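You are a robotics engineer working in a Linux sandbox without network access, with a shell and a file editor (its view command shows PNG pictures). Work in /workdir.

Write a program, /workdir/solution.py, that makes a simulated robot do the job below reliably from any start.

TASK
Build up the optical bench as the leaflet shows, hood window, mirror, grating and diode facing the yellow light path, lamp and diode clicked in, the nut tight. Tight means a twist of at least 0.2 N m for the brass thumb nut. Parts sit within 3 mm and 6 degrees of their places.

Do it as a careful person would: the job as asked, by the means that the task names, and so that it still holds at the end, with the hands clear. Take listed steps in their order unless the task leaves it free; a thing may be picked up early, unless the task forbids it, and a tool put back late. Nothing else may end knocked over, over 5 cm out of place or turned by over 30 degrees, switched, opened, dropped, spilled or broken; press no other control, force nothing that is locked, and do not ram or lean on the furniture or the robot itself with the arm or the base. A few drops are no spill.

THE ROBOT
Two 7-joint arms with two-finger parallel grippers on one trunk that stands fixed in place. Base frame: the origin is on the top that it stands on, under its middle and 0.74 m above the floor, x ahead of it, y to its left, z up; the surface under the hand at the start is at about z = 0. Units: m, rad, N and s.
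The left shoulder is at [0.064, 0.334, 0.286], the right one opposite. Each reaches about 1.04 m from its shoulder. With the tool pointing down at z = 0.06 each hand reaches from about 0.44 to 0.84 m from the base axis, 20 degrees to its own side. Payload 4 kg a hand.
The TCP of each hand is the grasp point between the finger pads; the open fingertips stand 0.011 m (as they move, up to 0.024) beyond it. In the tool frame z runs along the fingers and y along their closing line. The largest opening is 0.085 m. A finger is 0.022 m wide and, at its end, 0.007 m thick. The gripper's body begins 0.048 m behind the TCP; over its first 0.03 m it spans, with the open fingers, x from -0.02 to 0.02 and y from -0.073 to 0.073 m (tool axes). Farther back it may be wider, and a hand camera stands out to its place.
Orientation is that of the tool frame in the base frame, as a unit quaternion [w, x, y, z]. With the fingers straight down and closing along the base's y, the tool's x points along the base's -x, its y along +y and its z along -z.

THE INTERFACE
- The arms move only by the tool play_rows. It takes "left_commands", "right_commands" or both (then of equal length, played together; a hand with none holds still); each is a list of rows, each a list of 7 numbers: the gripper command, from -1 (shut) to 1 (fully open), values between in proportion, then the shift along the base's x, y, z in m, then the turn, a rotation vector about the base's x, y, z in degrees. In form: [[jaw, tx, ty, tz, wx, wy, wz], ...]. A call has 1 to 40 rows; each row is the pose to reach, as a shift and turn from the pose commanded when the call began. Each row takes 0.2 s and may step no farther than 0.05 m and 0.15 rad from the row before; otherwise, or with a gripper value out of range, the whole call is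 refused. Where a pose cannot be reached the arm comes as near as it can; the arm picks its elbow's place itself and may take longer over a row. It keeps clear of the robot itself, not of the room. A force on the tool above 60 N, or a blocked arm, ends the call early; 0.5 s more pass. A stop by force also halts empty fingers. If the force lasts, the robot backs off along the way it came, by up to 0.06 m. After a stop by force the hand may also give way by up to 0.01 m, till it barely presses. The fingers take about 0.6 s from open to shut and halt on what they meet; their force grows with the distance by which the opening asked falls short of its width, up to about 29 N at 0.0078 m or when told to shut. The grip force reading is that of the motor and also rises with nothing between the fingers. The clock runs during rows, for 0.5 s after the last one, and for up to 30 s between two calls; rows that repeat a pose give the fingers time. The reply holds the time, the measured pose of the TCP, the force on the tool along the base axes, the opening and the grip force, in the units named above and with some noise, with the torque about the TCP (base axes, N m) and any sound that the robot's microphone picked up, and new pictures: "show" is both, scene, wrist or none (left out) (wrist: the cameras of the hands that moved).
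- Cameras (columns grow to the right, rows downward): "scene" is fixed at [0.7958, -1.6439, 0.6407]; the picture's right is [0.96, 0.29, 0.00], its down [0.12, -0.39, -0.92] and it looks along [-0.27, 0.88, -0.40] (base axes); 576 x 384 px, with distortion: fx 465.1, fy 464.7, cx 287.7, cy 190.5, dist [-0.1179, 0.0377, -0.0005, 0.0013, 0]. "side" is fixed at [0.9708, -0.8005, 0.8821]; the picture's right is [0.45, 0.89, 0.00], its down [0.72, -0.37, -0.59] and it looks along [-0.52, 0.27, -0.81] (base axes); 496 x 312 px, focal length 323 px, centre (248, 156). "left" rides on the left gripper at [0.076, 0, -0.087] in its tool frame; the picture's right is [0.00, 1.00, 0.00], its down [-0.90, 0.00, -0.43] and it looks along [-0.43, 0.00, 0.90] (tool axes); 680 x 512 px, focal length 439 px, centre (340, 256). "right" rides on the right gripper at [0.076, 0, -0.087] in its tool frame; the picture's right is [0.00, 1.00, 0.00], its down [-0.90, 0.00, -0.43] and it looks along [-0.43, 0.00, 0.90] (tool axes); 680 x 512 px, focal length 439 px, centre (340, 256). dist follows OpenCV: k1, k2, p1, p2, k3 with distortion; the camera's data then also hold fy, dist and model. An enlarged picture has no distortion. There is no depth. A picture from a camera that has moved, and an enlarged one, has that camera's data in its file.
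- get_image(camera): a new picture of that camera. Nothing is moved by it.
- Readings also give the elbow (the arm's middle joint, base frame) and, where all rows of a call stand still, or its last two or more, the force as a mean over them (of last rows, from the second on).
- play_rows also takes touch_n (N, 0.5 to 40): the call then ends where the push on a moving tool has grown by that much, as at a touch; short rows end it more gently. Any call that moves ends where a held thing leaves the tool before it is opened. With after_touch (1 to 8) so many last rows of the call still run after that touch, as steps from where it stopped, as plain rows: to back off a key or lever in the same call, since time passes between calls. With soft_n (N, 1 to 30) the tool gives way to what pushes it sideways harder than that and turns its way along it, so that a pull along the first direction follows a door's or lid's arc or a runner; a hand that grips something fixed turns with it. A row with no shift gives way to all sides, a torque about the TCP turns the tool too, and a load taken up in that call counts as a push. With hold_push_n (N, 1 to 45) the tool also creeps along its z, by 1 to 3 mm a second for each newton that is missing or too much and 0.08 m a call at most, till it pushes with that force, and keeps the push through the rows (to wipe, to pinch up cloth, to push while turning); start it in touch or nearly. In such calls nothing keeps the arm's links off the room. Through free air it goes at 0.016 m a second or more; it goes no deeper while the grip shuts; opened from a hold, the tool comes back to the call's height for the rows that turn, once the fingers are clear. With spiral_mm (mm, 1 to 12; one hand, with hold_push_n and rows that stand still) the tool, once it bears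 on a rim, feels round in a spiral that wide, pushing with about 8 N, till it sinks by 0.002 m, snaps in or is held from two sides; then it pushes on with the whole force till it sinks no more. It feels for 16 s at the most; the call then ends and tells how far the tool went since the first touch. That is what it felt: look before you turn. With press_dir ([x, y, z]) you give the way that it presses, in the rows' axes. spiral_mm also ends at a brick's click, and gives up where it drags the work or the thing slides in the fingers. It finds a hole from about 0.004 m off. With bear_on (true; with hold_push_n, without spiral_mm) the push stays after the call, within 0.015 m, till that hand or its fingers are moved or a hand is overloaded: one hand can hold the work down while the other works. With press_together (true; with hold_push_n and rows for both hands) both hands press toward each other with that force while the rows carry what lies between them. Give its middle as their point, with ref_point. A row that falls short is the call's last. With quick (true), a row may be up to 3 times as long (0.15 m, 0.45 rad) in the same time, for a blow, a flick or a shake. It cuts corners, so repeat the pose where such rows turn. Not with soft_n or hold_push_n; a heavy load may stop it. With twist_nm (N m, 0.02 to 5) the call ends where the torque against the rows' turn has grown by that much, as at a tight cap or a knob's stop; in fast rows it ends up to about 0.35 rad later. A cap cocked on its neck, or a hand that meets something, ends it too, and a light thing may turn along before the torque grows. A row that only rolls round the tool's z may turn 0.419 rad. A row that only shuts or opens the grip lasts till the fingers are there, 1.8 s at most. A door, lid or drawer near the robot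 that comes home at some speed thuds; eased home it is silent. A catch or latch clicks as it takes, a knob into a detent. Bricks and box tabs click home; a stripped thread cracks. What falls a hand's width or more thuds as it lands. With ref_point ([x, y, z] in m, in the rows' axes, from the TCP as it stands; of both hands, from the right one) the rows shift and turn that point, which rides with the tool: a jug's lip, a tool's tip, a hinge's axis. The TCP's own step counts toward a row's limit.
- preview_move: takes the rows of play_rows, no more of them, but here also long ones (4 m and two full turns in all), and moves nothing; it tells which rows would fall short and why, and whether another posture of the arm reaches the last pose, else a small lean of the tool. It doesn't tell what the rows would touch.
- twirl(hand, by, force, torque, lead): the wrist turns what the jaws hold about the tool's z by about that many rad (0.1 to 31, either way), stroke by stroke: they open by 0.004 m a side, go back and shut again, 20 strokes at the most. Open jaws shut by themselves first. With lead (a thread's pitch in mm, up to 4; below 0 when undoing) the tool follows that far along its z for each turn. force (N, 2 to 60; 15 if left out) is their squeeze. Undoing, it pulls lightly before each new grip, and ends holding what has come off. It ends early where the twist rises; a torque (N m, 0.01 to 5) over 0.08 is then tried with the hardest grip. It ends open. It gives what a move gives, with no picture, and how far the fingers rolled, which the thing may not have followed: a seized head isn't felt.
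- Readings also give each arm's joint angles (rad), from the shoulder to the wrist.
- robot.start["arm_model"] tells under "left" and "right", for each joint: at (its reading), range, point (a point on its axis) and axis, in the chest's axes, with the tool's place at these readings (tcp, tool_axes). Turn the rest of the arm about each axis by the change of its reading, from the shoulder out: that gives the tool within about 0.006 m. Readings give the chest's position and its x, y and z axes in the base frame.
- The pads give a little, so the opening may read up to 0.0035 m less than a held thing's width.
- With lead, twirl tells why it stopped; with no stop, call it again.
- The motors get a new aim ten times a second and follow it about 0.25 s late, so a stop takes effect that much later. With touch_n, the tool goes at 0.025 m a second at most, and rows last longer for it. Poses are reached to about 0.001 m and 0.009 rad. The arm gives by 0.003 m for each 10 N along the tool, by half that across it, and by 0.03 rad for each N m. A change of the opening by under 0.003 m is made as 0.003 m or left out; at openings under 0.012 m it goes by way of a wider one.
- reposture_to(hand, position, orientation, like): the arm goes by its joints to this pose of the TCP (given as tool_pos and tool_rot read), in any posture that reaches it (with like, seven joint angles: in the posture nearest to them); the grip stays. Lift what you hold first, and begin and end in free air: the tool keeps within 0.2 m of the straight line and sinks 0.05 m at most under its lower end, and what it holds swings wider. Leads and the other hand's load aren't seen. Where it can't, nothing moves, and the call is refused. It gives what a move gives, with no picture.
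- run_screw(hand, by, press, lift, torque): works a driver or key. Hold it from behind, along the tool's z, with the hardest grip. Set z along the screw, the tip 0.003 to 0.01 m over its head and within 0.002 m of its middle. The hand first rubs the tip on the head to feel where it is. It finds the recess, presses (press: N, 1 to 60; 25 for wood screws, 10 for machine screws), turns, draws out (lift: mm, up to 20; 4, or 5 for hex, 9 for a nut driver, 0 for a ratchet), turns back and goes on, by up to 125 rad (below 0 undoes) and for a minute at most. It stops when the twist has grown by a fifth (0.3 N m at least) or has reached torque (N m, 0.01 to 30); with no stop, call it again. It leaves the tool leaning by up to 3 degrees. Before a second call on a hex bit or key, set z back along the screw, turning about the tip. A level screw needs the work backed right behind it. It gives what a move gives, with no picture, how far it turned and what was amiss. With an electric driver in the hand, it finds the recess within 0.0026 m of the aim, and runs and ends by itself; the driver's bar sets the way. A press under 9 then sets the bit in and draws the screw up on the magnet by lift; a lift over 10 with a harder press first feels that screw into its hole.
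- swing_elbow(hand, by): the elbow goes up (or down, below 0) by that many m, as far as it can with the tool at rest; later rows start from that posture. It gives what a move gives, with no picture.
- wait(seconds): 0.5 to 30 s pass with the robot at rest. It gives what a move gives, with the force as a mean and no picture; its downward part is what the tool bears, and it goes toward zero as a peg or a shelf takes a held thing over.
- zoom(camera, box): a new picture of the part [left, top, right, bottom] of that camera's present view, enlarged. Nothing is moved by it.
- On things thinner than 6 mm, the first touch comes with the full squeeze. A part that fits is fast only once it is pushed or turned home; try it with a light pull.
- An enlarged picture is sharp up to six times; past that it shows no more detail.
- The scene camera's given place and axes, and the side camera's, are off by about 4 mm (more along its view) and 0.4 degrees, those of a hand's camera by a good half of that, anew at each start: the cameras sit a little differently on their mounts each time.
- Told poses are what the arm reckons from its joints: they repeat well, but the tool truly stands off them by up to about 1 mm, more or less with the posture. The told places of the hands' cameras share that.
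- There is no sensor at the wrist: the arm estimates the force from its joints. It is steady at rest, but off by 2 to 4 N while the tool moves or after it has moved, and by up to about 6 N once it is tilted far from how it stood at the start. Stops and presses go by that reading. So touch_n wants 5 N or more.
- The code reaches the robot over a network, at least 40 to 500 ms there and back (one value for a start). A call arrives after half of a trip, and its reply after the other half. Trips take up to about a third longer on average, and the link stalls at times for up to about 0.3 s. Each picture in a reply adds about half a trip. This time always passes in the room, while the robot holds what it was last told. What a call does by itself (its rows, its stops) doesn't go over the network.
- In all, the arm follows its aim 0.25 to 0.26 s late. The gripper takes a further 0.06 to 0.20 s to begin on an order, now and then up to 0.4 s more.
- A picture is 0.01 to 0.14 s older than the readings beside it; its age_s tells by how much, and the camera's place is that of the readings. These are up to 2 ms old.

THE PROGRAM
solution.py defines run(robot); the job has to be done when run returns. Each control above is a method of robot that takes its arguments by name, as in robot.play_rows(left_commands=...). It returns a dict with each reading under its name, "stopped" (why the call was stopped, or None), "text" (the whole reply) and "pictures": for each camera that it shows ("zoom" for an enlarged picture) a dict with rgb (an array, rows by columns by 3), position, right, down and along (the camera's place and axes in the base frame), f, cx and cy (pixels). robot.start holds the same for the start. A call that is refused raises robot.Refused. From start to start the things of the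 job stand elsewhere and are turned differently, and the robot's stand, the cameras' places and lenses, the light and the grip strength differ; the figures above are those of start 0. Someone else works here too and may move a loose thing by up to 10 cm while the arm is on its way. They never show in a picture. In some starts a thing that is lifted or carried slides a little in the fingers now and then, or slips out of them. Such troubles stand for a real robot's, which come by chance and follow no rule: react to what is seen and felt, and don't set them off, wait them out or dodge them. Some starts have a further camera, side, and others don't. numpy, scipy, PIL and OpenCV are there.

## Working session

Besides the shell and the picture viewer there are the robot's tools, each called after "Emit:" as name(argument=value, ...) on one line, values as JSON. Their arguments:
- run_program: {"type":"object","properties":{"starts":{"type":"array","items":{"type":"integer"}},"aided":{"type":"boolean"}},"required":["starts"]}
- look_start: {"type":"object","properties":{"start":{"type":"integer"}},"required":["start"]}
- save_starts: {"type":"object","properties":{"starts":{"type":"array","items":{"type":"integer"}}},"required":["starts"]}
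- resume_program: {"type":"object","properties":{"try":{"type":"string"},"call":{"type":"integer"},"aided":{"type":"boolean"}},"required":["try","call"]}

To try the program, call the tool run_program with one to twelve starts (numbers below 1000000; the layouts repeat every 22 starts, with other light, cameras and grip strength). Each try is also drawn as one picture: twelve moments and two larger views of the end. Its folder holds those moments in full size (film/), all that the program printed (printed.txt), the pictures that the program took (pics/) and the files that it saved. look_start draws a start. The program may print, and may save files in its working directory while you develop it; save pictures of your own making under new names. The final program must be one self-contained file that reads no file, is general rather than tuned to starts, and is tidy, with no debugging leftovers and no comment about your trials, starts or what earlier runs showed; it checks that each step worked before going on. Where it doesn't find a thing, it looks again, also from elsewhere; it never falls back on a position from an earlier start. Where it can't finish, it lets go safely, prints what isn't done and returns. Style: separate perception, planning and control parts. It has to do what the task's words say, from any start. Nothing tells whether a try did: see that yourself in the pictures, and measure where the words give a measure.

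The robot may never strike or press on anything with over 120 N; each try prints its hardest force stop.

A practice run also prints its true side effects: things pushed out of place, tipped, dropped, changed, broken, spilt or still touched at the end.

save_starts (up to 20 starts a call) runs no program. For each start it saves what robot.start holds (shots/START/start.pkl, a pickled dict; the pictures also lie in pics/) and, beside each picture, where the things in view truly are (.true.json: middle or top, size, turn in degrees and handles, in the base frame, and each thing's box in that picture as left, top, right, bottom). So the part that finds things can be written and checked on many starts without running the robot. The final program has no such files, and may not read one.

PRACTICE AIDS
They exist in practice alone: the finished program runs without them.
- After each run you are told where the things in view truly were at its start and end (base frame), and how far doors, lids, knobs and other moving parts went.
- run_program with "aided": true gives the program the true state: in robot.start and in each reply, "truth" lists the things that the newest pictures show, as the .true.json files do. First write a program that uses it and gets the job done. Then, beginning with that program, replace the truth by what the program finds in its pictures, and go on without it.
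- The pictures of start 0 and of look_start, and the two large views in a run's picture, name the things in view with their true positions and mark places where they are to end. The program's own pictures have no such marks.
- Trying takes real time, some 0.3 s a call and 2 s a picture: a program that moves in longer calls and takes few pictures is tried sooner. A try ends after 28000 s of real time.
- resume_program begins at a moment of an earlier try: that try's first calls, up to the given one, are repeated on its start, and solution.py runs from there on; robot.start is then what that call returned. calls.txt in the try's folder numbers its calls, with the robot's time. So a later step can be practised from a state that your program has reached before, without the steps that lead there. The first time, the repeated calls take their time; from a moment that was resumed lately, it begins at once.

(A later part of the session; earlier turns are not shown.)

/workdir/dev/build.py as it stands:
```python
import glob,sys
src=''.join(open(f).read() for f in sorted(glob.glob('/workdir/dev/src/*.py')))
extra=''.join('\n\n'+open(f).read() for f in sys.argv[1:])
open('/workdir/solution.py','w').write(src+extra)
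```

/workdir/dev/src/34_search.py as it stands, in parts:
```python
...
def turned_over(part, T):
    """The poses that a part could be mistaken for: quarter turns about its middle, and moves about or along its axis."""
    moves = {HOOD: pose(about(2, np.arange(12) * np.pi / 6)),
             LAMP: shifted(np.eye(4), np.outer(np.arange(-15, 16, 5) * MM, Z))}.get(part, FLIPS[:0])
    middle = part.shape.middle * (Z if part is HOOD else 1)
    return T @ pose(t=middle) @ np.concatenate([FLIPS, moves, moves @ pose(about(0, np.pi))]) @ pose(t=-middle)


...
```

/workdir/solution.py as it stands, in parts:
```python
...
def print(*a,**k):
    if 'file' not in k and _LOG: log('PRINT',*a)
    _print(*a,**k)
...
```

```bash
cd /workdir && sed -i 's/np.arange(-15, 16, 5) \* MM/np.arange(-24, 25, 4) * MM/' dev/src/34_search.py; export OMP_NUM_THREADS=1; (python3 /tmp/t3.py > /tmp/o1 2>&1 &) ; python3 /tmp/t3.py 0.25; sleep 5; cat /tmp/o1
```

```text
[-1.37  1.88 -0.7 ] [-0.03 -0.04  0.04] [-0.    1.8   0.28 -0.48 -0.05  0.01  0.4 ] [ 464.89 -544.6    -0.5 ]
68 0.58* 0.58* 0.58* 0.56* 0.56* low -1.1
75 0.48* 0.46* 0.47* 0.46* 0.45* low -1.6
85 0.39* 0.42* 0.42* 0.42* 0.40* low -1.1
106 0.41* 0.41* 0.41* 0.41* 0.41* low -0.4
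128 0.37* 0.36* 0.37* 0.37* 0.36* low 0.0
149 0.38* 0.40* 0.40* 0.40* 0.38* low -0.9
30 24.9630229473114
[ 0.  0. 28.]
68 0.54* 0.54* 0.56* 0.53* 0.51* low -2.8
75 0.40* 0.40* 0.40* 0.39* 0.40* low -2.9
85 0.36* 0.36* 0.37* 0.37* 0.36* low -2.5
106 0.38* 0.41* 0.35* 0.41* 0.33* low -3.4
128 0.31* 0.30* 0.32* 0.32* 0.34* low -2.5
149 0.39* 0.38* 0.38* 0.37* 0.37* low -1.9
30 30.577024221420288
[ 0.  0. 28.]
```

```bash
cd /workdir && cat dev/src/00_head.py dev/src/50_arm.py dev/src/36_space.py dev/src/40_limb.py
```

```text
"""Builds up the optical bench as its leaflet shows.

The file has five parts: geometry helpers, the shapes of the things, perception
(pictures to poses and an obstacle map), planning (postures, views, grasps and
regrasps) and control (arm motions and the steps of the job).  Lengths are in
metres, except in the shape tables, which are in millimetres.  A pose is a 4 x 4
matrix; most functions also take stacks of them.
"""
import collections
import contextlib
import functools
import itertools
import re

import cv2
import numpy as np
from scipy import ndimage, sparse
from scipy.sparse.csgraph import dijkstra
from scipy.spatial import ConvexHull
from scipy.spatial.transform import Rotation

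MM = 1e-3
X, Y, Z = np.eye(3)


# ======================================================================================
# Geometry
# ======================================================================================

def unit(v):
    v = np.asarray(v, float)
    return v / np.maximum(np.linalg.norm(v, axis=-1, keepdims=True), 1e-12)


def dot(a, b):
    return np.einsum("...i,...i->...", a, b)


def cross(a, b):
    return np.stack([a[..., 1] * b[..., 2] - a[..., 2] * b[..., 1],
                     a[..., 2] * b[..., 0] - a[..., 0] * b[..., 2],
                     a[..., 0] * b[..., 1] - a[..., 1] * b[..., 0]], -1)


def about(axis, angle):
    """Rotation matrices about the coordinate axis 0, 1 or 2."""
    c, s = np.cos(angle), np.sin(angle)
    i, j = (axis + 1) % 3, (axis + 2) % 3
    R = np.zeros(np.shape(angle) + (3, 3))
    R[..., axis, axis] = 1
    R[..., i, i], R[..., j, j], R[..., i, j], R[..., j, i] = c, c, -s, s
    return R


def spin(vector):
    """Rotation matrices of rotation vectors."""
    vector = np.asarray(vector, float)
    return Rotation.from_rotvec(vector.reshape(-1, 3)).as_matrix().reshape(vector.shape + (3,))


def spin_of(R):
    """Rotation vectors of rotation matrices."""
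    return Rotation.from_matrix(R.reshape(-1, 3, 3)).as_rotvec().reshape(R.shape[:-1])


def pose(R=np.eye(3), t=(0, 0, 0)):
    R, t = np.asarray(R, float), np.asarray(t, float)
    T = np.zeros(np.broadcast_shapes(R.shape[:-2], t.shape[:-1]) + (4, 4))
    T[..., :3, :3], T[..., :3, 3], T[..., 3, 3] = R, t, 1
    return T


def rot(T):
    return T[..., :3, :3]


def pos(T):
    return T[..., :3, 3]


def transposed(R):
    return np.swapaxes(R, -1, -2)


def inverse(T):
    back = transposed(rot(T))
    return pose(back, -(back @ pos(T)[..., None])[..., 0])


def carry(T, points):
    """The points (n x 3) of a frame as they lie when that frame is at the poses T."""
    return points @ transposed(rot(T)) + pos(T)[..., None, :]


def shifted(T, shift):
    return pose(rot(T), pos(T) + shift)


def turned(T, vector, centre):
    """The poses T turned by rotation vectors about a point."""
    R = spin(vector)
    return pose(R @ rot(T), (R @ (pos(T) - centre)[..., None])[..., 0] + centre)


def angle_between(A, B):
    """The angle of the turn that takes the rotations A to the rotations B."""
    return np.arccos(np.clip((np.einsum("...ij,...ij->...", A, B) - 1) / 2, -1, 1))


def apart(A, B):
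    """How far poses lie apart, a turn counting by the sweep of a hand."""
    return np.linalg.norm(pos(A) - pos(B), axis=-1) + 0.1 * angle_between(rot(A), rot(B))


def blend(A, B, share):
    """Poses on the straight way from A to B."""
    share = np.asarray(share, float)[..., None]
    return pose(spin(share * spin_of(rot(B) @ rot(A).T)) @ rot(A), pos(A) + share * (pos(B) - pos(A)))


def heading(angle):
    return np.stack([np.cos(angle), np.sin(angle), np.zeros(np.shape(angle))], -1)


def grid(*axes):
    """All combinations of the given values, one in each row."""
    return np.stack(np.meshgrid(*axes, indexing="ij"), -1).reshape(-1, len(axes))


# ======================================================================================
# Control
# ======================================================================================

SIDES = ("left", "right")


class Trouble(Exception):
    """A step did not work out; the job looks again and retries."""


class Arm:
    """One arm with its gripper and camera."""

    def __init__(self, robot, side):
        self.robot, self.side, self.limb = robot, side, Limb(side)
        self.camera = Camera(robot.start["pictures"][side])
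        self.clicks, self.has_dropped = 0, False
        self.note(robot.start)
        self.asked, self.first_view = Hand.WIDEST, self.view(robot.start["pictures"][side])

    def note(self, reply):
        w, *xyz = reply[self.side + "_tool_rot"]
        self.told = pose(Rotation.from_quat([*xyz, w]).as_matrix(), reply[self.side + "_tool_pos"])
        self.q = np.array(reply[self.side + "_joint angles"])
        self.joints = self.limb.chain(self.q)[:2]
        self.T = self.camera.bend(self.joints) @ self.told
        self.opening, self.force = max(reply[self.side + "_grip_width"], 0.0), np.array(reply[self.side + "_contact_force"])
        self.stopped = reply.get("stopped")
        self.clicks += bool(re.search("heard:.*(snap|click)", reply.get("text") or ""))
        self.has_dropped |= "left the tool" in (self.stopped or "")

    def call(self, name, **arguments):
        """Calls one of the robot's controls; tells whether it ran to its end."""
        try:
            self.note(getattr(self.robot, name)(**arguments))
        except self.robot.Refused as refusal:
            raise Trouble(f"the robot refused {name}: {refusal}") from None
        return not self.stopped

    def play(self, poses, origin=None, **options):
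        """Goes through the tool poses, one for each row.  The origin is the commanded pose, if the arm has given way."""
        poses, origin = np.asarray(poses), self.T if origin is None else origin
        jaws = np.full(len(poses), np.clip(2 * self.asked / Hand.WIDEST - 1, -1, 1))
        rows = np.column_stack([jaws, pos(poses) - pos(origin), np.degrees(spin_of(rot(poses) @ rot(origin).T))])
        return self.call("play_rows", **{self.side + "_commands": rows.tolist()}, **options)

    def move(self, T, step=0.015, **options):
        """Goes straight to a tool pose, in rows of about this length."""
        rows = max(np.linalg.norm(pos(T) - pos(self.T)) / step, angle_between(rot(T), rot(self.T)) / 0.06)
        rows = int(np.clip(np.ceil(rows), 1, 39))
        return self.play(blend(self.T, T, np.append(np.arange(1, rows + 1) / rows, 1)), **options)

    def rise(self, height):
        if height > self.T[2, 3] + 5 * MM:
            self.move(shifted(self.T, (height - self.T[2, 3]) * Z), 0.02)

    def grip(self, opening):
        self.asked, self.has_dropped = min(opening, Hand.WIDEST), False
        self.play([self.T] * 2)

    def reposture(self, q, enough=0.012):
        """Takes the joints straight to a posture; if the robot won't, the tool takes the same way in rows."""
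        T = self.limb.tool(q)
        *xyz, w = Rotation.from_matrix(rot(T)).as_quat().tolist()
        for _ in range(3):
            try:
                self.call("reposture_to", hand=self.side, position=pos(T).tolist(), orientation=[w, *xyz], like=q.tolist())
            except Trouble:
                rows = self.limb.tool(self.limb.between(self.q, q))
                all(self.play(piece) for piece in np.array_split(rows, len(rows) // 40 + 1))
            if self.stopped or apart(self.T, T) < 0.012:
                break
        if self.stopped or apart(self.T, T) > enough:
            raise Trouble(self.stopped or "a move fell short")

    def press(self, force):
        """Pushes straight down ever harder, up to a force or a click, and eases off; tells whether it has clicked.

        The commanded pose goes on below the true one, the way that the arm gives.
        """
        start, origin, clicks = self.T, self.T, self.clicks
        for depth in np.arange(3, 19, 2) * MM:
            goal = shifted(start, -depth * (Z + start[2, 2] * rot(start)[:, 2]) / 2)
            origin = goal if self.play([blend(origin, goal, 0.5), goal, goal], origin) else self.T
            if self.stopped or self.clicks > clicks or self.force[2] > force or start[2, 3] - self.T[2, 3] > 6 * MM:
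                break
        self.play(blend(origin, shifted(self.T, 0.3 * MM * Z), [0.5, 1, 1]), origin)
        return self.clicks > clicks

    def view(self, picture):
        riders = (hand_for(self.opening).shape, np.eye(4)), (self.limb.links(self.q), inverse(self.told))
        return self.camera.view(picture, self.told, self.joints, riders)

    def look(self, target=None, radius=0.0):
        """A picture from the hand, enlarged to a ball round the target if one is given."""
        camera = self.camera
        reach = np.inf if target is None else radius * camera.f / np.linalg.norm(target - pos(self.T @ camera.mount))
        if reach > 0.48 * camera.size[1]:
            return self.view(self.robot.get_image(camera=self.side)["pictures"][self.side])
        half = camera.size / camera.size[1] * max(reach, camera.size[1] / 12)
        middle = np.clip(camera.pixels(self.T, target[None])[0][0], half, camera.size - half)
        box = np.concatenate([middle - half, middle + half]).round().astype(int)
        return self.view(self.robot.zoom(camera=self.side, box=box.tolist())["pictures"]["zoom"])


class Relief:
    """The heights of whatever else stands round the bench: the space that no view has seen through."""

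    CELL, SPAN, TOP = 8 * MM, 0.7, 0.288

    def __init__(self, centre):
        steps = np.arange(-self.SPAN, self.SPAN, self.CELL)
        self.axes = (centre[0] + steps, centre[1] + steps, np.arange(self.CELL / 2, self.TOP, self.CELL))
        self.solid = np.ones([len(axis) for axis in self.axes], bool)
        self.on_table, self.on_floor = np.zeros((2,) + self.solid.shape[:2], bool)
        self.origin = np.array([axis[0] for axis in self.axes])

    def carve(self, view, known):
        """Clears the space through which a view sees the bare table, the floor or a known thing."""
        clear = view.explained(known)
        room = cv2.distanceTransform(np.pad(clear, 1), cv2.DIST_L2, 3)[1:-1, 1:-1]
        index = np.nonzero(self.solid)
        uv, depth = view.project(self.origin + self.CELL * np.column_stack(index))
        self.solid[index] = sample(room, uv) < 0.55 * self.CELL * view.f / depth
        uv = view.project(grid(*self.axes[:2], [0.0]))[0].reshape(self.on_table.shape + (2,))
        floor, ground = (sample(blurred(view.has("floor", *names) & view.past_hand, 17), uv) for names in ((), GROUND))
        self.on_floor |= (floor > 0.15) & (ground > 0.7)
        self.on_table |= sample(blurred(view.has("table") * clear, 5), uv) > 0.95
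        for stale in ("table", "heights", "field", "walls"):
            vars(self).pop(stale, None)

    def table(self):
        """How far each cell lies inside the outline of the table top."""
        top = np.zeros(self.on_table.shape, np.uint8)
        cells = np.argwhere(ndimage.binary_opening(self.on_table, iterations=3))
        if len(cells):
            cv2.fillConvexPoly(top, cv2.convexHull(cells[:, ::-1].astype(np.int32)), 1)
        return self.CELL * ndimage.distance_transform_edt(top)

    def heights(self):
        """The tops of the uncleared columns that stand on the table; small holes in them are bridged."""
        heights = self.CELL * (self.solid[..., 0] & ~(self.on_floor & (self.table < 0.03)))
        for k in range(1, self.solid.shape[2]):
            heights[self.solid[..., k] & (heights >= max(k - 3, 1) * self.CELL - MM)] = (k + 1) * self.CELL
        return heights * (ndimage.binary_opening(heights > 0, np.ones((3, 3))) | (heights > 0.035))

    def field(self):
        levels = np.arange(self.CELL / 2, self.TOP + 0.1, self.CELL)
        gaps = ndimage.distance_transform_edt(levels > self.heights[..., None])
        return Field((gaps - 0.7) * self.CELL, self.origin, self.CELL)

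    def walls(self):
        """How far each cell lies from the distant unseen ground, on which something of any height may stand."""
        offsets = grid(*self.axes[:2]) - self.origin[:2] - self.SPAN
        far = (np.hypot(*offsets.T) > 0.56) & (np.hypot(*grid(*self.axes[:2]).T) > 0.6)
        unseen = ndimage.binary_opening(self.heights > self.TOP - MM, iterations=5, border_value=1)
        return self.CELL * ndimage.distance_transform_edt(~(far.reshape(unseen.shape) & unseen))

    @property
    def bulky(self):
        """The cells under things that are larger than any part."""
        bulky = ndimage.binary_opening(self.heights > 0, np.ones((3, 3)), 4)
        return ndimage.binary_dilation(bulky, np.ones((3, 3)), 3, self.heights > 0)

    def under(self, places, cells):
        """The values of a map of the cells under places."""
        index = np.clip((places[..., :2] - self.origin[:2]) / self.CELL + 0.5, 0, len(cells) - 1).astype(int)
        return cells[index[..., 0], index[..., 1]]


# ======================================================================================
# Planning
# ======================================================================================

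class Limb:
    """The geometry of one arm; the left one is the mirror image of the right one."""

    LOW = np.array([-3.054, -2.199, -3.054, 0.035, -3.054, -2.042, -3.054])
    HIGH = np.array([3.054, 2.199, 3.054, 2.53, 3.054, 2.042, 3.054])
    AXES = ((2, 1), (1, 1), (2, -1), (1, 1), (2, -1), (1, 1), (2, -1))
    LINKS = np.array([[0.06, -0.33, 0.2858], [0, -0.0054, 0], [0, -0.0064, 0.2104], [0, 0.0064, 0.2104],
                      [0, 0.0064, 0.2084], [0, 0.0002, 0.1059], [0, 0.0002, 0.1675]])
    UPPER, FORE, FLANGE, WRIST = 0.4208, 0.3143, 0.142, 0.3095
    LEVERS = np.array([0.7, 0.7, 0.5, 0.55, 0.25, 0.3, 0.2])
    SWIVELS = np.radians([-54, -36, -18, 0, 18, 36, 54])

    def __init__(self, side):
        self.mirror = np.array([1.0, 1.0 if side == "right" else -1.0, 1.0])
        self.shoulder = self.LINKS[0] * self.mirror

    def chain(self, q):
        """The joints' places and axes, and the tool's pose."""
        R, place = np.eye(3), np.zeros(np.shape(q)[:-1] + (3,))
        places, axes = [], []
        for k, (link, (axis, sign)) in enumerate(zip(self.LINKS, self.AXES)):
            place = place + R @ link
            R = R @ about(axis, sign * q[..., k])
            places.append(place * self.mirror)
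            axes.append(sign * R[..., axis] * self.mirror * self.mirror[1])
        tool = pose(R * (-1, -1, 1) * np.outer(self.mirror, self.mirror), (place + self.FLANGE * R[..., 2]) * self.mirror)
        return np.stack(places, -2), np.stack(axes, -2), tool

    def tool(self, q):
        return self.chain(q)[2]

    def balls(self, q):
        """Balls that cover the upper arm and the forearm: centres, radii."""
        places = self.chain(q)[0]
        shoulder, elbow, wrist = places[..., 0:1, :], places[..., 3:4, :], places[..., 5:6, :]
        upper, fore = np.linspace(0, 1, 7)[:, None], np.linspace(0, 1, 6)[1:, None]
        return (np.concatenate([shoulder + upper * (elbow - shoulder), elbow + fore * (wrist - elbow)], -2),
                np.array([0.07] + [0.06] * 5 + [0.07] + [0.052] * 5))

    def links(self, q):
        """The column, the upper arm and the forearm, as a shape that hides things."""
        shoulder, elbow, wrist = self.chain(q)[0][[0, 3, 5]]
        shape = Shape()
        for a, b in ((shoulder * (1, 1, 0), shoulder + 0.04 * Z), (shoulder, elbow), (elbow, wrist)):
            half = 0.056, 0.056, np.linalg.norm(b - a) / 2
            shape.solids.append(Solid(frame(*(a + b) / 2 / MM, unit(b - a)), half, True))
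        return shape

    def postures(self, T):
        """Joint angles that nearly reach the tool poses, for several places of the elbow."""
        R = rot(T) * np.outer(self.mirror, self.mirror)
        wrist = pos(T) * self.mirror - self.WRIST * R[..., 2] - self.LINKS[0]
        span, way = np.linalg.norm(wrist, axis=-1), unit(wrist)
        bend = np.arccos(np.clip((span ** 2 - self.UPPER ** 2 - self.FORE ** 2) / (2 * self.UPPER * self.FORE), -1, 1))
        ahead = (self.UPPER ** 2 - self.FORE ** 2 + span ** 2) / (2 * span)
        aside = unit(cross(Z, way))
        out = (np.cos(self.SWIVELS)[:, None] * cross(way, aside)[..., None, :]
               + np.sin(self.SWIVELS)[:, None] * aside[..., None, :])
        radius = np.sqrt(np.maximum(self.UPPER ** 2 - ahead ** 2, 0))
        elbow = (ahead[..., None] * way)[..., None, :] + radius[..., None, None] * out
        upper, fore = unit(elbow), wrist[..., None, :] - elbow
        q1, q2 = np.arctan2(upper[..., 1], upper[..., 0]), np.arccos(np.clip(upper[..., 2], -1, 1))
        base = about(2, q1) @ about(1, q2)
        fore = np.einsum("...ji,...j->...i", base, fore)
        q3, q4 = -np.arctan2(fore[..., 1], fore[..., 0]), np.broadcast_to(bend[..., None], q1.shape)
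        W = transposed(base @ about(2, -q3) @ about(1, q4)) @ (R * (-1, -1, 1))[..., None, :, :]
        back = np.cos(q3) < 0
        q1, q2, q3 = q1 - back * np.pi * np.sign(q1), np.where(back, -q2, q2), q3 - back * np.pi * np.sign(q3)
        return np.stack([q1, q2, q3, q4, -np.arctan2(W[..., 1, 2], W[..., 0, 2]), np.arccos(np.clip(W[..., 2, 2], -1, 1)),
                         -np.arctan2(W[..., 2, 1], -W[..., 2, 0])], -1)

    def room(self, q):
        """How far postures keep off the joints' limits and off singular postures, beyond a margin."""
        room = np.minimum(q - self.LOW, self.HIGH - q) - (0.1, 0.1, 0.15, 0.03, 0.15, 0.05, 0.1)
        return np.minimum(room.min(-1), np.minimum(q[..., 3] - 0.3, q[..., 5] - 0.15))

    def strain(self, q):
        """How awkward postures are."""
        room = self.room(q)
        return np.where(room > 0.04, 8 * np.maximum(0.29 - room, 0) ** 2, np.inf)

    def between(self, a, b):
        """Postures on the joints' straight way, at which the hand lies no more than 2 cm apart."""
        return np.linspace(a, b, int(np.abs(b - a) @ self.LEVERS / 0.02) + 3)

    def track(self, q, T):
        """The postures with which the arm would follow rows of tool poses (rows along the first axis), and its misses."""
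        path, misses = [], []
        for goal in T:
            for _ in range(3):
                places, axes, tool = self.chain(q)
                J = np.concatenate([cross(axes, pos(tool)[..., None, :] - places), 0.3 * axes], -1)
                turn = cross(transposed(rot(tool)), transposed(rot(goal))).sum(-2) / 2
                miss = np.concatenate([pos(goal) - pos(tool), 0.3 * turn], -1)
                step = (J @ np.linalg.solve(transposed(J) @ J + 2e-4 * np.eye(6), miss[..., None]))[..., 0]
                q = np.clip(q + np.clip(step, -0.3, 0.3), self.LOW + 0.03, self.HIGH - 0.03)
            path.append(q)
            misses.append(np.linalg.norm(miss, axis=-1))
        return np.array(path), np.array(misses)
```

```bash
cd /workdir && cat dev/src/42_grasp.py dev/src/44_plan.py
```

```text
DOWN = np.diag([-1.0, 1.0, -1.0])
SPARE, HOVER, LIFT = 9 * MM, 70 * MM, 45 * MM
STEEPEST = np.radians(77)


def tilt_of(T):
    """How far tools lean from pointing straight down."""
    return np.arccos(np.clip(-T[..., 2, 2], -1, 1))


def drawn_back(T, distance):
    """The tool poses drawn back along their fingers."""
    return shifted(T, -np.asarray(distance)[..., None] * rot(T)[..., 2])


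def hand_balls(T, openings):
    """Balls that cover the hand at the tool poses and openings: centres, and radii with a margin."""
    millimetres = np.broadcast_to(np.round(np.minimum(openings, Hand.WIDEST) / MM), T.shape[:-2])
    sizes, index = np.unique(millimetres, return_inverse=True)
    hands = [hand_at(size) for size in sizes] or [hand_at(0)]
    centres = np.array([hand.centres for hand in hands])[index.reshape(T.shape[:-2])]
    return carry(T, centres), hands[0].radii + np.where(hands[0].radii < 6 * MM, 0.5 * MM, 2 * MM)


def mass_centre(shape):
    cells = grid(*[np.arange(a + MM, b, 1.9 * MM) for a, b in zip(shape.corners.min(0), shape.corners.max(0))])
    return cells[shape.distance(cells) < 0].mean(0)


def pad_contacts(shape, R, tips):
    """Where pads with the axes R and their tips at these places (x, z) close on a shape.

    Gives the places of the two faces along y, the middle of the contact and how poor the hold is.
    Pads that stop short of a round part's widest line would squeeze it out.
    """
    local, normals = shape.points @ R, shape.normals @ R
    flat = local[:, ::2]
    beyond = np.maximum(np.abs(flat[:, 0] - tips[:, :1]) - Hand.PAD_HALF, flat[:, 1] - tips[:, 1:])
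    delicate = np.isin(shape.colours, [COLOURS.index(name) for name in ("glass", "rainbow", "copper")])
    faces, middles, poor = [], [], 0
    for side in (1, -1):
        face = np.where(beyond < 2 * MM, side * local[:, 1], -1).max(1)
        touch = shape.areas * ((beyond < -1.2 * MM) & (tips[:, 1:] - flat[:, 1] < Hand.PAD_LENGTH - 3 * MM)
                               & (side * normals[:, 1] > 0.95) & (side * local[:, 1] > face[:, None] - 0.4 * MM))
        area = touch.sum(1) + 1e-12
        middle, slope = touch @ flat / area[:, None], np.linalg.norm(touch @ normals[:, ::2], axis=1) / area
        spread = np.sqrt(np.maximum(touch @ dot(flat, flat) / area - dot(middle, middle), 1e-9))
        poor = poor + np.where((area > 8 * MM * MM) & (spread > 1.3 * MM) & (slope < 0.1),
                               1.3 * MM / spread + 9 * MM * MM / area + 5 * slope + 2.5 * (touch @ delicate > 0), np.inf)
        faces.append(side * face)
        middles.append(middle)
    return faces, np.mean(middles, 0), np.where(np.linalg.norm(middles[0] - middles[1], axis=1) < 3.5 * MM, poor, np.inf)


def lean_cost(T, weight):
    tilt = tilt_of(T)
    return np.where(tilt < STEEPEST, weight * (tilt / np.radians(45)) ** 2 + 6 * np.maximum(tilt - 1.05, 0), np.inf)


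def gap_cost(gaps, least):
    return np.where(gaps > least, np.clip(1 - gaps / (3 * MM), 0, None) ** 2, np.inf)


def table_gaps(T, openings):
    centres, radii = hand_balls(T, openings)
    return (centres[..., 2] - radii).min(-1)


def bare_costs(T, widths, least):
    """The cost of gripping at the tool poses over a bare table."""
    return lean_cost(T, 0.6) + gap_cost(table_gaps(T, widths), least)


class Grasps:
    """The ways to hold a part.

    T:      the tool's poses in the part's frame
    width:  the widths between the pads
    cost:   how poor the holds are
    bare:   for each of the part's rests, what it costs to have the hand there
    """

    def __init__(self, part):
        centre, found = mass_centre(part.shape), []
        for shape, axis, step in part.holds:
            angles = [0] if part.is_round and axis[2] else np.arange(0, 360, 15 if part is HOOD else 7.5)
            ways = spin(np.multiply.outer(np.radians(angles), axis)) @ (X if abs(axis[2]) > 0.01 else Z)
            for way in ways:
                found.append(self._from_way(part, shape, centre, np.column_stack([cross(axis, way), axis, way]), step))
        T, width, cost, bare = map(np.concatenate, zip(*filter(None, found)))
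        good = cost < cost.min() + 6
        self.T, self.width, self.cost, self.bare = T[good], width[good], cost[good], bare[good].T

    @staticmethod
    def _from_way(part, shape, centre, R, step):
        """The best grasps on a shape within a part, with the tool's axes R."""
        across = np.linspace(-1, 1, 2 * round(6 / step) + 1) * (14 * MM if part is HOOD else 10 * MM)
        extent = shape.corners @ R[:, 2]
        depths = np.arange(extent.min() + 4 * MM, min(extent.min() + 0.044, extent.max() + 0.012), step * MM)
        tips = grid((centre if shape is part.shape else shape.middle) @ R[:, 0] + across, depths)
        (right, left), middle, poor = pad_contacts(shape, R, tips)
        cost = poor + np.linalg.norm(middle - (centre @ R)[::2], axis=1) / 0.06 + np.abs(middle[:, 0] - tips[:, 0]) / 0.05
        k = np.argsort(cost)[:np.isfinite(cost).sum()].repeat(2)
        if not len(k):
            return None
        width, is_flipped = right[k] - left[k], np.arange(len(k)) % 2
        places = np.column_stack([tips[k, 0], (right[k] + left[k]) / 2, tips[k, 1] - [hand_for(w).tip for w in width]])
        T = pose(R * np.array([[1, 1, 1], [-1, -1, 1]])[is_flipped, None], places @ R.T)
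        bare = bare_costs(part.rests[:, None] @ T, width, 0.8 * MM).T
        hands = [hand_balls(T, width + spare) for spare in (4 * MM, SPARE)]
        free = np.flatnonzero(np.all([(part.shape.field.at(centres) > radii).all(1) for centres, radii in hands], 0))
        kinds = np.column_stack([np.round(tips[k] / (5 * MM)), is_flipped, np.isfinite(bare), bare < 1.2])
        keep = free[np.unique(kinds[free], axis=0, return_index=True)[1]]
        return T[keep], width[keep], cost[k[keep]] + 0.4 * (width[keep] < 8 * MM), bare[keep]


def is_firm(part, widths):
    """Whether grips of these widths bear a push; the diode turns in a grip round its eye."""
    return (np.abs(widths - 14 * MM) > 2 * MM) | (part is not DIODE)


@functools.lru_cache(2)
def grasps_of(part):
    return Grasps(part)


def pinches(part, lying):
    """Tool poses of all turns and leans with a part's middle between the pads, the part's widths there, and costs.

    Such a grip may turn the part; it serves only to carry it to a better spot.
    """
    yaw, lean, aside, depth = grid(np.arange(24) * np.pi / 12, np.radians(np.arange(-60, 61, 10)), np.arange(-8, 9, 4) * MM,
                                   np.array([0, 2, 4, 7, 10, 14][2 * (part.is_round or part is HOOD):]) * MM).T
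    R, middle = about(2, yaw) @ about(1, lean) @ DOWN, carry(lying, part.shape.middle[None])[0]
    across = R[:, :, 1] @ (carry(lying, part.shape.corners) - middle).T
    widths = np.ptp(across, axis=1)
    tips = np.array([hand_at(round(width / MM)).tip for width in np.minimum(widths, Hand.WIDEST)])
    places = middle + (R @ np.column_stack([aside, across.max(1) - widths / 2, depth - tips])[..., None])[..., 0]
    costs = 30 * widths + (0.014 - depth) / 0.008 + np.abs(aside) / 0.008
    return pose(R, places), widths, np.where(widths < Hand.WIDEST - SPARE, costs, np.inf)


Pick = collections.namedtuple("Pick", "tool grip width spare cost is_pinch")


def level_spin(part, T):
    """A round part's pose, turned about its axis so that its y is level."""
    if part.is_round and abs(T[2, 2]) < 0.999:
        return T @ pose(about(2, np.arctan2(-T[2, 1], -T[2, 0])))
    return T


def cheapest(costs, exact, batch=96, most=4000):
    """The index and value of the least sum of costs and exact(indices), which is never below zero."""
    order, best = np.argsort(costs)[:min(np.isfinite(costs).sum(), most)], (None, np.inf)
    for start in range(0, len(order), batch):
        index = order[start:start + batch]
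        if costs[index[0]] >= best[1] - 0.05:
            break
        sums = costs[index] + exact(index)
        if sums.min() < best[1]:
            best = index[sums.argmin()], sums.min()
    return best


def shortest_way(costs, exact):
    """The cheapest chain of nodes from 0 to 1.  An edge's cost grows by exact(i, j) once it is looked at."""
    is_known = np.eye(len(costs), dtype=bool)
    while True:
        totals, before = dijkstra(costs, indices=0, return_predecessors=True)
        if np.isinf(totals[1]):
            return None
        chain = [1]
        while chain[0]:
            chain.insert(0, before[chain[0]])
        unknown = [edge for edge in zip(chain, chain[1:]) if not is_known[edge]]
        if not unknown:
            return chain
        i, j = unknown[-1]
        is_known[i, j] = is_known[j, i] = True
        costs[i, j] = costs[j, i] = costs[i, j] + exact(i, j)


class Planner:
    """Chooses grasps, places, views and routes for the working arm."""

    REGRASP = 3.0
    # Ever tighter margins: their extra cost, and in mm the spare opening, the least gap and the doubt in the relief.
    MARGINS = ((0, 9, 0.5, 0), (2, 5.5, -0.3, 2), (4, 5.5, -0.3, 5), (8, 5, -1.2, 8))

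    def __init__(self, scene, limb, idle_balls):
        self.scene, self.limb, self.rng = scene, limb, np.random.default_rng(0)
        heights, columns = np.arange(0, 0.9, 0.05), ((0, 0, 0.9), (0.06, 0.33, 0.3), (0.06, -0.33, 0.3))
        uprights = np.vstack([grid([x], [y], heights[heights < top]) for x, y, top in columns])
        self.fixed = np.vstack([idle_balls[0], uprights]), np.append(idle_balls[1], np.full(len(uprights), 0.068))

    # ---- clearance and reach

    def _gaps(self, centres, radii, but=None, doubt=0.0):
        """The least gap of each group of balls to the things on the table and to the rest of the robot."""
        large = radii > 15 * MM
        bulk = centres[..., large, :]
        squares = dot(bulk, bulk)[..., None] - 2 * bulk @ self.fixed[0].T + dot(self.fixed[0], self.fixed[0])
        gaps = np.sqrt(np.maximum(squares, 0)) - self.fixed[1] - radii[large, None]
        return np.minimum(self.scene.gaps(centres, radii, but, doubt=doubt).min(-1), gaps.min((-1, -2), initial=1))

    def hand_gaps(self, T, openings, but=None, doubt=0.0):
        return self._gaps(*hand_balls(T, openings), but, doubt)

    def part_gaps(self, part, T):
        return self._gaps(carry(T, part.shape.points[part.shape.order[:40]]), np.full(40, 3 * MM), part)

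    def arm_gaps(self, q):
        centres, radii = self.limb.balls(q)
        return self._gaps(centres[..., 3:, :], radii[3:])

    def best_posture(self, T):
        """The best postures for the tool poses, and how awkward they are."""
        q = self.limb.postures(T)
        costs = self.limb.strain(q) + 0.8 * Limb.SWIVELS ** 2
        best = np.take_along_axis(q, costs.argmin(-1)[..., None, None], -2)[..., 0, :]
        return best, costs.min(-1) + 0.1 * np.isinf(costs).sum(-1)

    def reach_cost(self, T):
        q, costs = self.best_posture(T)
        return costs + gap_cost(self.arm_gaps(q) / 8, 0.5 * MM)

    def work_cost(self, part, T, widths, rise, least, spare=SPARE, doubt=0.0):
        """The cost of working at the tool poses: the open hand comes or goes along its fingers, the full one upright."""
        costs, widths = np.zeros(len(T)), np.broadcast_to(widths, len(T))
        for back, up, wider in ((0, 0, spare), (0, 0, 0), (HOVER, 0, spare), (0, rise, 0),
                                (0.012, 0, spare), (0.03, 0, spare), (0, 0.012, 0), (0, 0.03, 0)):
            k = np.flatnonzero(np.isfinite(costs))
            gaps = self.hand_gaps(shifted(drawn_back(T[k], back), up * Z), widths[k] + wider, part, doubt)
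            costs[k] = np.maximum(costs[k], gap_cost(gaps, least))
        for there in (T, drawn_back(T, HOVER), shifted(T, rise * Z)):
            k = np.flatnonzero(np.isfinite(costs))
            costs[k] += self.reach_cost(there[k]) / 2
        return costs

    # ---- grasps and places

    def seat_costs(self, part, grips, widths, leeway=0.0):
        """The cost of seating the part with each of the grips, and the part's pose for it."""
        twins = part.twins[::1 if len(grips) == 1 or not part.is_round else 2]
        seats = self.scene.bench @ part.seat @ twins
        T = seats[:, None] @ grips
        leans, widths = lean_cost(T, 1.0), np.broadcast_to(widths, T.shape[:2])
        costs = np.full(leans.shape, np.inf)
        for extra, _, least, doubt in self.MARGINS[:3]:
            k = np.isfinite(leans) & np.isinf(costs).all(0)
            costs[k] = leans[k] + 2 * extra + self.work_cost(
                part, T[k], widths[k], part.entry + 0.02, least * MM - leeway, doubt=doubt * MM)
        return costs.min(0), seats[costs.argmin(0)]

    def prospects(self, part, aside):
        """For each grasp of a part, the cost of all that follows it; for each rest, the best grasp and all its cost."""
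        grasps = grasps_of(part)
        seat, tilts = np.full(len(grasps.T), np.inf), np.round(np.degrees(tilt_of(grasps.T)) / 7.5)
        for tilt in range(11):
            tried = set()
            for usable in (np.ones(len(seat), bool), *np.isfinite(grasps.bare)):
                index = np.flatnonzero(usable & (tilts == tilt))
                tried.update(index[np.argsort(grasps.cost[index])[:14 if part.is_round else 70]])
            index = np.array(sorted(tried), int)
            if len(index):
                seat[index] = self.seat_costs(part, grasps.T[index], grasps.width[index])[0]
        if seat.min() > 4:
            pieces = np.array_split(np.arange(len(seat)), 30)
            seat = np.concatenate([self.seat_costs(part, grasps.T[index], grasps.width[index])[0] for index in pieces])
        onward = seat
        for _ in range(4):
            totals = grasps.bare + grasps.cost + onward + self.REGRASP
            onward = np.minimum(seat, (grasps.bare + totals.min(1)[:, None]).min(0))
        if part in self.scene.unsure:
            totals[1:] = np.inf
        return (grasps.bare + totals.min(1)[:, None]).min(0) if aside else onward, totals

    def choose_grasp(self, part, onward, tool, failures):
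        """The best way to pick up a part from the tool's present pose; None if there is none.

        Where the part lies too awkwardly for its grasps, it is a pinch.
        """
        grasps, lying = grasps_of(part), level_spin(part, self.scene.poses[part])
        frames = lying @ part.twins
        if part in self.scene.unsure:
            frames = np.array([lying, lying @ turned(pose(), np.pi * X, part.shape.middle)])
        which, index = np.nonzero(np.isfinite(onward) & (frames[:, 2, :3] @ grasps.T[:, :3, 2].T < -np.cos(STEEPEST))
                                  & (np.abs(frames[:, 2, :3] @ grasps.T[:, :3, 1].T) < 0.6))
        T, widths, costs = frames[which] @ grasps.T[index], grasps.width[index], (grasps.cost + onward)[index]
        lowered = shifted(T, -lowest(part.shape, lying) * Z)
        ideal = min(cheapest(costs, lambda k: bare_costs(lowered[k], widths[k], 0), most=20000)[1], 20) + self.REGRASP + 2
        pick = self._best_pick(part, T, grasps.T[index], widths, costs, tool, failures)
        if pick is None or pick.cost > ideal + 2:
            T, widths, costs = pinches(part, lying)
            pick = self._best_pick(part, T, inverse(lying) @ T, widths, ideal + costs, tool, failures, pick, is_pinch=True)
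        return pick

    def _best_pick(self, part, T, grips, widths, costs, tool, failures, best=None, is_pinch=False):
        """The best pick at one of the tool poses, unless the given one is better; the margins shrink till there is one.

        Poses near those at which grasps have failed count as worse.  The outstretched arm can hardly lift the cell.
        """
        away = angle_between(rot(T), rot(tool)) + 8 * np.linalg.norm(pos(drawn_back(T, HOVER)) - pos(tool), axis=1)
        stretch = np.hypot(*(pos(drawn_back(T, Limb.WRIST)) - self.limb.shoulder)[:, :2].T)
        costs = (costs + lean_cost(T, 0.6) + 2 * T[:, 2, 1] ** 2 + 0.06 * away + 0.5 * (away > 0.25)
                 + 40 * np.maximum(stretch - 0.66, 0) * (part is CELL)
                 + sum(2.0 * (apart(T, failure) < 0.04) for failure in failures))
        for extra, spare, least, doubt in self.MARGINS:
            def exact(k):
                sums = self.work_cost(part, T[k], widths[k], LIFT, least * MM, spare * MM, doubt * MM)
                if is_pinch:
                    sums += gap_cost(self.hand_gaps(T[k], widths[k] + spare * MM, None, doubt * MM), least * MM)
                    sums += gap_cost(self.hand_gaps(T[k], 0.7 * widths[k], part, doubt * MM), (least - 1) * MM)
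                return sums

            is_hopeful = costs + extra < (best.cost if best else np.inf)
            k, cost = cheapest(np.where(is_hopeful, costs + extra, np.inf), exact, most=20000)
            if k is not None and (best is None or cost < best.cost):
                best = Pick(T[k], grips[k], widths[k], spare * MM, cost, is_pinch)
        return best

    def choose_place(self, part, grip, width, totals, tool, aside):
        """Where to put a held part: its pose there and whether that is its seat.  None if there is no such place."""
        seat_cost, seat = (a[0] for a in self.seat_costs(part, grip[None], width, 1.5 * MM))
        if aside:
            seat_cost = np.inf
        bare = bare_costs(part.rests[:, None] @ part.twins @ grip, width, -0.5 * MM)
        costs = bare.min(1) + totals.min(1)
        for k in np.argsort(costs):
            if costs[k] >= seat_cost:
                break
            rest = part.rests[k] @ part.twins[bare[k].argmin()]
            spot = self._regrasp_spot(part, rest @ grip, width, part.rests[k], totals[k], tool)
            if spot is not None:
                return spot @ rest, False
        return (seat, True) if np.isfinite(seat_cost) else None

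    def free_spots(self, part, hand, tool):
        """Frames on the table, of all turns, at which a part has room; and their costs, given the tool's pose in them."""
        scene, steps = self.scene, np.arange(-0.4, 0.4, 0.02)
        spots = grid(steps, steps, [0.0]) + pos(scene.bench) * (1, 1, 0)
        room = np.min([scene.gaps(spots + h * Z, 0.0, part, table=False) for h in (6 * MM, 20 * MM)], 0) - part.shape.reach
        edge = scene.relief.under(spots, scene.relief.table)
        costs = (np.where((room > 0) & (edge > 0.06) & scene.relief.under(spots, scene.relief.on_table), 0, np.inf)
                 + 30 * np.maximum(0.025 - room, 0) + 12 * np.maximum(0.13 - edge, 0)
                 + 10 * np.maximum(np.abs(np.hypot(*(spots - self.limb.shoulder)[:, :2].T) - 0.5) - 0.18, 0)
                 + 2 * np.linalg.norm(spots - pos(tool), axis=1) + 0.8 * np.linalg.norm(spots - pos(scene.bench), axis=1))
        places = pose(about(2, np.arange(16) * np.pi / 8), spots[:, None]).reshape(-1, 4, 4)
        return places, costs.repeat(16) + 0.06 * angle_between(rot(places) @ rot(hand), rot(tool))

    def _regrasp_spot(self, part, hand, width, rest, totals, tool):
        """A free spot where a part can be set down in one of its rests and taken up anew."""
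        grasps, (places, costs) = grasps_of(part), self.free_spots(part, hand, tool)
        order = np.argsort(totals)[:np.isfinite(totals).sum()]
        again = rest @ grasps.T[order]
        kinds = np.sort(np.unique(np.round(rot(again)[:, 2, ::2] * 5), axis=0, return_index=True)[1])[:5]

        def both_ways(k):
            down, up = self.work_cost(part, places[k] @ hand, width, LIFT, -0.6 * MM), np.full(len(k), self.REGRASP + 2)
            for kind in kinds:
                extra, next_width = totals[order[kind]] - totals[order[0]], grasps.width[order[kind]]
                i = np.flatnonzero(np.isfinite(down) & (up > extra + 0.5))
                up[i] = np.minimum(up[i], extra + self.work_cost(part, places[k[i]] @ again[kind], next_width, LIFT, 0.0))
            return down + up

        best, _ = cheapest(costs, both_ways)
        return None if best is None else places[best]

    def drop_off(self, part, grip, width, tool, onward=None):
        """A tool pose, leaning as the present one does, at which a held part touches a free spot; None if none is.

        Given the costs of what follows each grasp, the spot suits the next grasp.
        """
        hand = shifted(tool, -carry(tool @ inverse(grip), part.shape.middle[None])[0] * (1, 1, 0)
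                       - lowest(part.shape, tool @ inverse(grip)) * Z)
        hand = shifted(hand, max(3 * MM - table_gaps(hand, width + SPARE), 0) * Z)
        if onward is not None:
            grasps, rest = grasps_of(part), level_spin(part, hand @ inverse(grip))
            totals = bare_costs(rest @ grasps.T, grasps.width, 0) + grasps.cost + onward
            spot = self._regrasp_spot(part, hand, width, rest, totals, tool)
        else:
            places, costs = self.free_spots(part, hand, tool)
            best, _ = cheapest(costs, lambda k: self.work_cost(part, places[k] @ hand, width, LIFT, 0.0))
            spot = None if best is None else places[best]
        return None if spot is None else spot @ hand

    def round_nut(self, tool):
        """The tool poses of a stroke that turns the nut on its stud, or None.  An upright hand needs only one pose."""
        stud = pos(self.scene.bench @ NUT.seat)
        for lean, sweep in ((0, 0), (0.35, 1.6), (0.5, 1.6), (0.65, 1.6), (0.5, 1.0), (0.65, 1.0), (0.8, 1.0)):
            R = (about(2, np.arange(24) * np.pi / 12)[:, None] @ about(1, np.unique([lean, -lean])) @ DOWN).reshape(-1, 3, 3)
            height = 4.5 * MM + 7 * MM * np.sin(lean) if sweep else 4 * MM + self.scene.misfit(NUT)[0][2]
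            T = drawn_back(pose(R, stud + 8 * MM * R[:, :, 2] * (1, 1, 0) + height * Z), hand_for(NUT_WIDTH).tip)
            strokes = turned(T, -np.linspace(0, sweep, 1 + int(3 * sweep))[:, None, None] * Z, stud)
            costs = np.max([self.work_cost(NUT, T, NUT_WIDTH, 0.0, -MM) for T in strokes], 0)
            costs += 0.3 * angle_between(R, rot(tool))
            costs[np.abs(np.diff(self.best_posture(strokes)[0], axis=0)).max((0, 2), initial=0) > 2] = np.inf
            if np.isfinite(costs.min()):
                return strokes[:, costs.argmin()]
        return None

    # ---- routes

    def arrival(self, q, goal, then):
        """The best posture at a tool pose from which the arm can go on to further poses; None if there is none."""
        rows = np.concatenate([[goal] * 3, *(blend(a, b, np.arange(1, 4) / 3) for a, b in zip([goal, *then], then))])
        postures, misses = (a[2:] for a in self.limb.track(self.limb.postures(goal), rows))
        room = self.limb.room(postures).min(0)
        costs = (8 * np.maximum(0.29 - room, 0) ** 2 + 0.8 * Limb.SWIVELS ** 2 + 0.1 * np.abs(postures[0] - q).max(-1)
                 + gap_cost(self.arm_gaps(postures).min(0) / 8, 0))
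        costs[(misses.max(0) > 2 * MM) | (room < -0.04)] = np.inf
        return postures[0, costs.argmin()] if np.isfinite(costs.min()) else None

    def route(self, q, last, opening, load=None):
        """Postures between which the joints can go straight from q to the last one; None if no way is clear.

        A load is a part and the tool's pose in its frame.  It is kept low and over the table.
        """
        limb, relief = self.limb, self.scene.relief

        def gaps_at(postures):
            T = limb.tool(postures)
            gaps = np.minimum(self.hand_gaps(T, opening), self.arm_gaps(postures) + 4 * MM)
            return np.minimum(gaps, self.part_gaps(load[0], T @ inverse(load[1]))) if load else gaps

        ends, bases = np.array([q, last]), np.array([q, last, (q + last) / 2])
        raised = shifted(limb.tool(bases), np.multiply.outer([[0.03], [0.07], [0.13], [0.2], [0.3]], Z))
        vias = limb.track(bases, raised)[0].reshape(-1, 7)
        vias = np.concatenate([vias, vias.repeat(3, 0) + self.rng.normal(0, 0.3, (3 * len(vias), 7))])
        nodes = np.concatenate([ends, vias[(limb.room(vias) > -0.04) & (gaps_at(vias) > 0.01)][:36]])
        end_gaps, end_tools = gaps_at(ends), limb.tool(ends)

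        def risk(i, j):
            postures = limb.between(nodes[i], nodes[j])
            T, gaps = limb.tool(postures), gaps_at(postures)
            if (gaps < np.minimum((end_gaps - 1.5 * MM + 0.1 * apart(T[:, None], end_tools)).min(1), 0.01)).any():
                return np.inf
            fall = 0.6 * T[:, 2, 3] + 0.3 * (relief.under(pos(T), relief.table) < 0.05) if load else 0
            return (0.35 * np.clip(1 - gaps / 0.035, 0, None) ** 2 + 0.15 * (table_gaps(T, opening) < 0.06) + fall).sum()

        chain = shortest_way(1.2 + 3 * np.abs(nodes[:, None] - nodes).max(-1), risk)
        return chain and [stop for i, j in zip(chain, chain[1:]) for stop in self._stops(nodes[i], nodes[j])]

    def _stops(self, a, b):
        """Cuts the way between two postures in pieces on which the tool strays little from a straight line."""
        path = pos(self.limb.tool(np.linspace(a, b, 15)))
        stray = np.linalg.norm(path - np.linspace(path[0], path[-1], 15), axis=1).max()
        if stray < 0.13 and path[:, 2].min() > path[[0, -1], 2].min() - 0.03:
            return [b]
        return self._stops(a, (a + b) / 2) + self._stops((a + b) / 2, b)


class Lookout:
    """Chooses poses for the open hand, one after the other, from which its camera shows a round area from new sides."""

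    def __init__(self, planner, sample_view, centre, span, heights, rng, facing=None):
        count, camera = 3000, sample_view.camera
        offsets = grid(*[np.linspace(-span, span, 23 if span > 0.2 else 7)] * 2, [0.0])
        offsets = offsets[np.linalg.norm(offsets, axis=1) <= span]
        self.spots, self.weights = centre + offsets, 1.0 + 3 * (np.linalg.norm(offsets, axis=1) < 0.25 * span)
        lean, yaw, side = rng.uniform(-np.pi, np.pi, (3, count))
        places = heading(side) * max(0.8 * span, 0.8 * heights[1]) * np.sqrt(rng.random((count, 1)))
        T = pose(spin(heading(lean) * rng.uniform(0, 0.75, (count, 1))) @ about(2, yaw) @ DOWN,
                 centre * (1, 1, 0) + places + rng.uniform(*heights, (count, 1)) * Z)
        T = T[camera.pixels(T, self.spots[::len(offsets) // 30 + 1])[1].mean(1) > 0.1]
        T = T[planner.best_posture(T)[1] < 0.9][:700]
        self.T = T[planner.hand_gaps(T, Hand.WIDEST) > 0.012]
        self.postures, self.costs = planner.best_posture(self.T)[0], np.minimum(planner.reach_cost(self.T), 2.5)
        uv, inside = camera.pixels(self.T, self.spots)
        ways = pos(self.T @ camera.mount)[:, None] - self.spots
        self.ways = unit(ways).astype(np.float32)
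        nearness = np.minimum(1, (heights[0] + 0.22) / np.linalg.norm(ways, axis=-1))
        self.worth = (inside & pixel_at(sample_view.past_hand, uv)) * nearness ** 3
        if facing is not None:
            self.worth *= np.clip(self.ways @ facing, 0, 0.6)

    def next(self, q):
        """The next pose for the arm at a posture; None if none shows anything."""
        gains = self.worth @ self.weights * (1 - 0.4 * self.costs) * (1 - 0.1 * np.abs(self.postures - q).max(-1))
        if gains.max(initial=0) <= 0:
            return None
        best = gains.argmax()
        seen = self.worth[best] > 0
        self.weights[seen] *= 0.65
        self.worth[:, seen] *= np.minimum(1, ((self.ways[:, seen] - self.ways[best, seen]) ** 2).sum(-1) / 0.3)
        return self.T[best]

    def note(self, view):
        """Loses interest in the spots at which a view shows bare ground."""
        uv, _, shown = view.shows(self.spots)
        self.weights[shown & (sample(blurred(view.has("table", "floor"), 45), uv) > 0.9)] *= 0.4
```

```bash
cd /workdir && python3 dev/build.py && cp -r dev/src dev/src_027 && cp solution.py dev/solution_027.py && (python3 -m pyflakes solution.py 2>&1 | head); python3 -c "
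import solution; print('ok', len(open('solution.py').read().splitlines()))"; awk 'length>125' solution.py | wc -l; grep -n "open(\|pickle\|truth\|start [0-9]\|trial" solution.py; rm -rf __pycache__; df -h /workdir | tail -1
```

```text
python3.13: No module named pyflakes
ok 2659
0
1129:        trial = jittered(shape, T, size, rng)
1130:        low = lowest(shape, trial)
1132:        gain = colour_match(shape, trial, views, samples=110) - 25 * astray
1133:        T[gain > worth], worth = trial[gain > worth], np.maximum(gain, worth)
/dev/vda        252G  9.4G   72G  12% /
```

```bash
cd /workdir && sed -i 's/\btrial\b/moved/g' dev/src/34_search.py && python3 dev/build.py && rm -rf dev/src_027 && cp -r dev/src dev/src_027 && cp solution.py dev/solution_027.py && sed -n 1120,1136p solution.py && tail -5 solution.py
```

```text
def guesses(part, place, views, level):
    """Poses near a place, on ground of about this level, whose colours go with the views, found by random climbing."""
    shape, rng, count = part.shape, np.random.default_rng(1), 120 if part.is_round else 500
    R = Rotation.random(count, rng).as_matrix()
    R[::2] = about(2, rng.uniform(0, 2 * np.pi, count // 2)) @ rot(FLIPS[rng.integers(24, size=count // 2)])
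    T = pose(R, place + rng.normal(0, 8 * MM, (count, 3)) - R @ shape.middle)
    T = shifted(T, (level + rng.uniform(0, 10 * MM, count) - lowest(shape, T))[:, None] * Z)
    worth = np.full(count, -np.inf)
    for size in np.geomspace(8 * MM, 1.5 * MM, 15):
        moved = jittered(shape, T, size, rng)
        low = lowest(shape, moved)
        astray = np.maximum(-low, 0) + np.maximum(low - level - 0.012, 0)
        gain = colour_match(shape, moved, views, samples=110) - 25 * astray
        T[gain > worth], worth = moved[gain > worth], np.maximum(gain, worth)
    return distinct(part, T[np.argsort(-worth)], 14 if part.is_round else 36, 0.35)


        print("Not done: " + ", ".join(part.name for part in missing) if missing else "The bench is built up.")


def run(robot):
    Job(robot).run()
```

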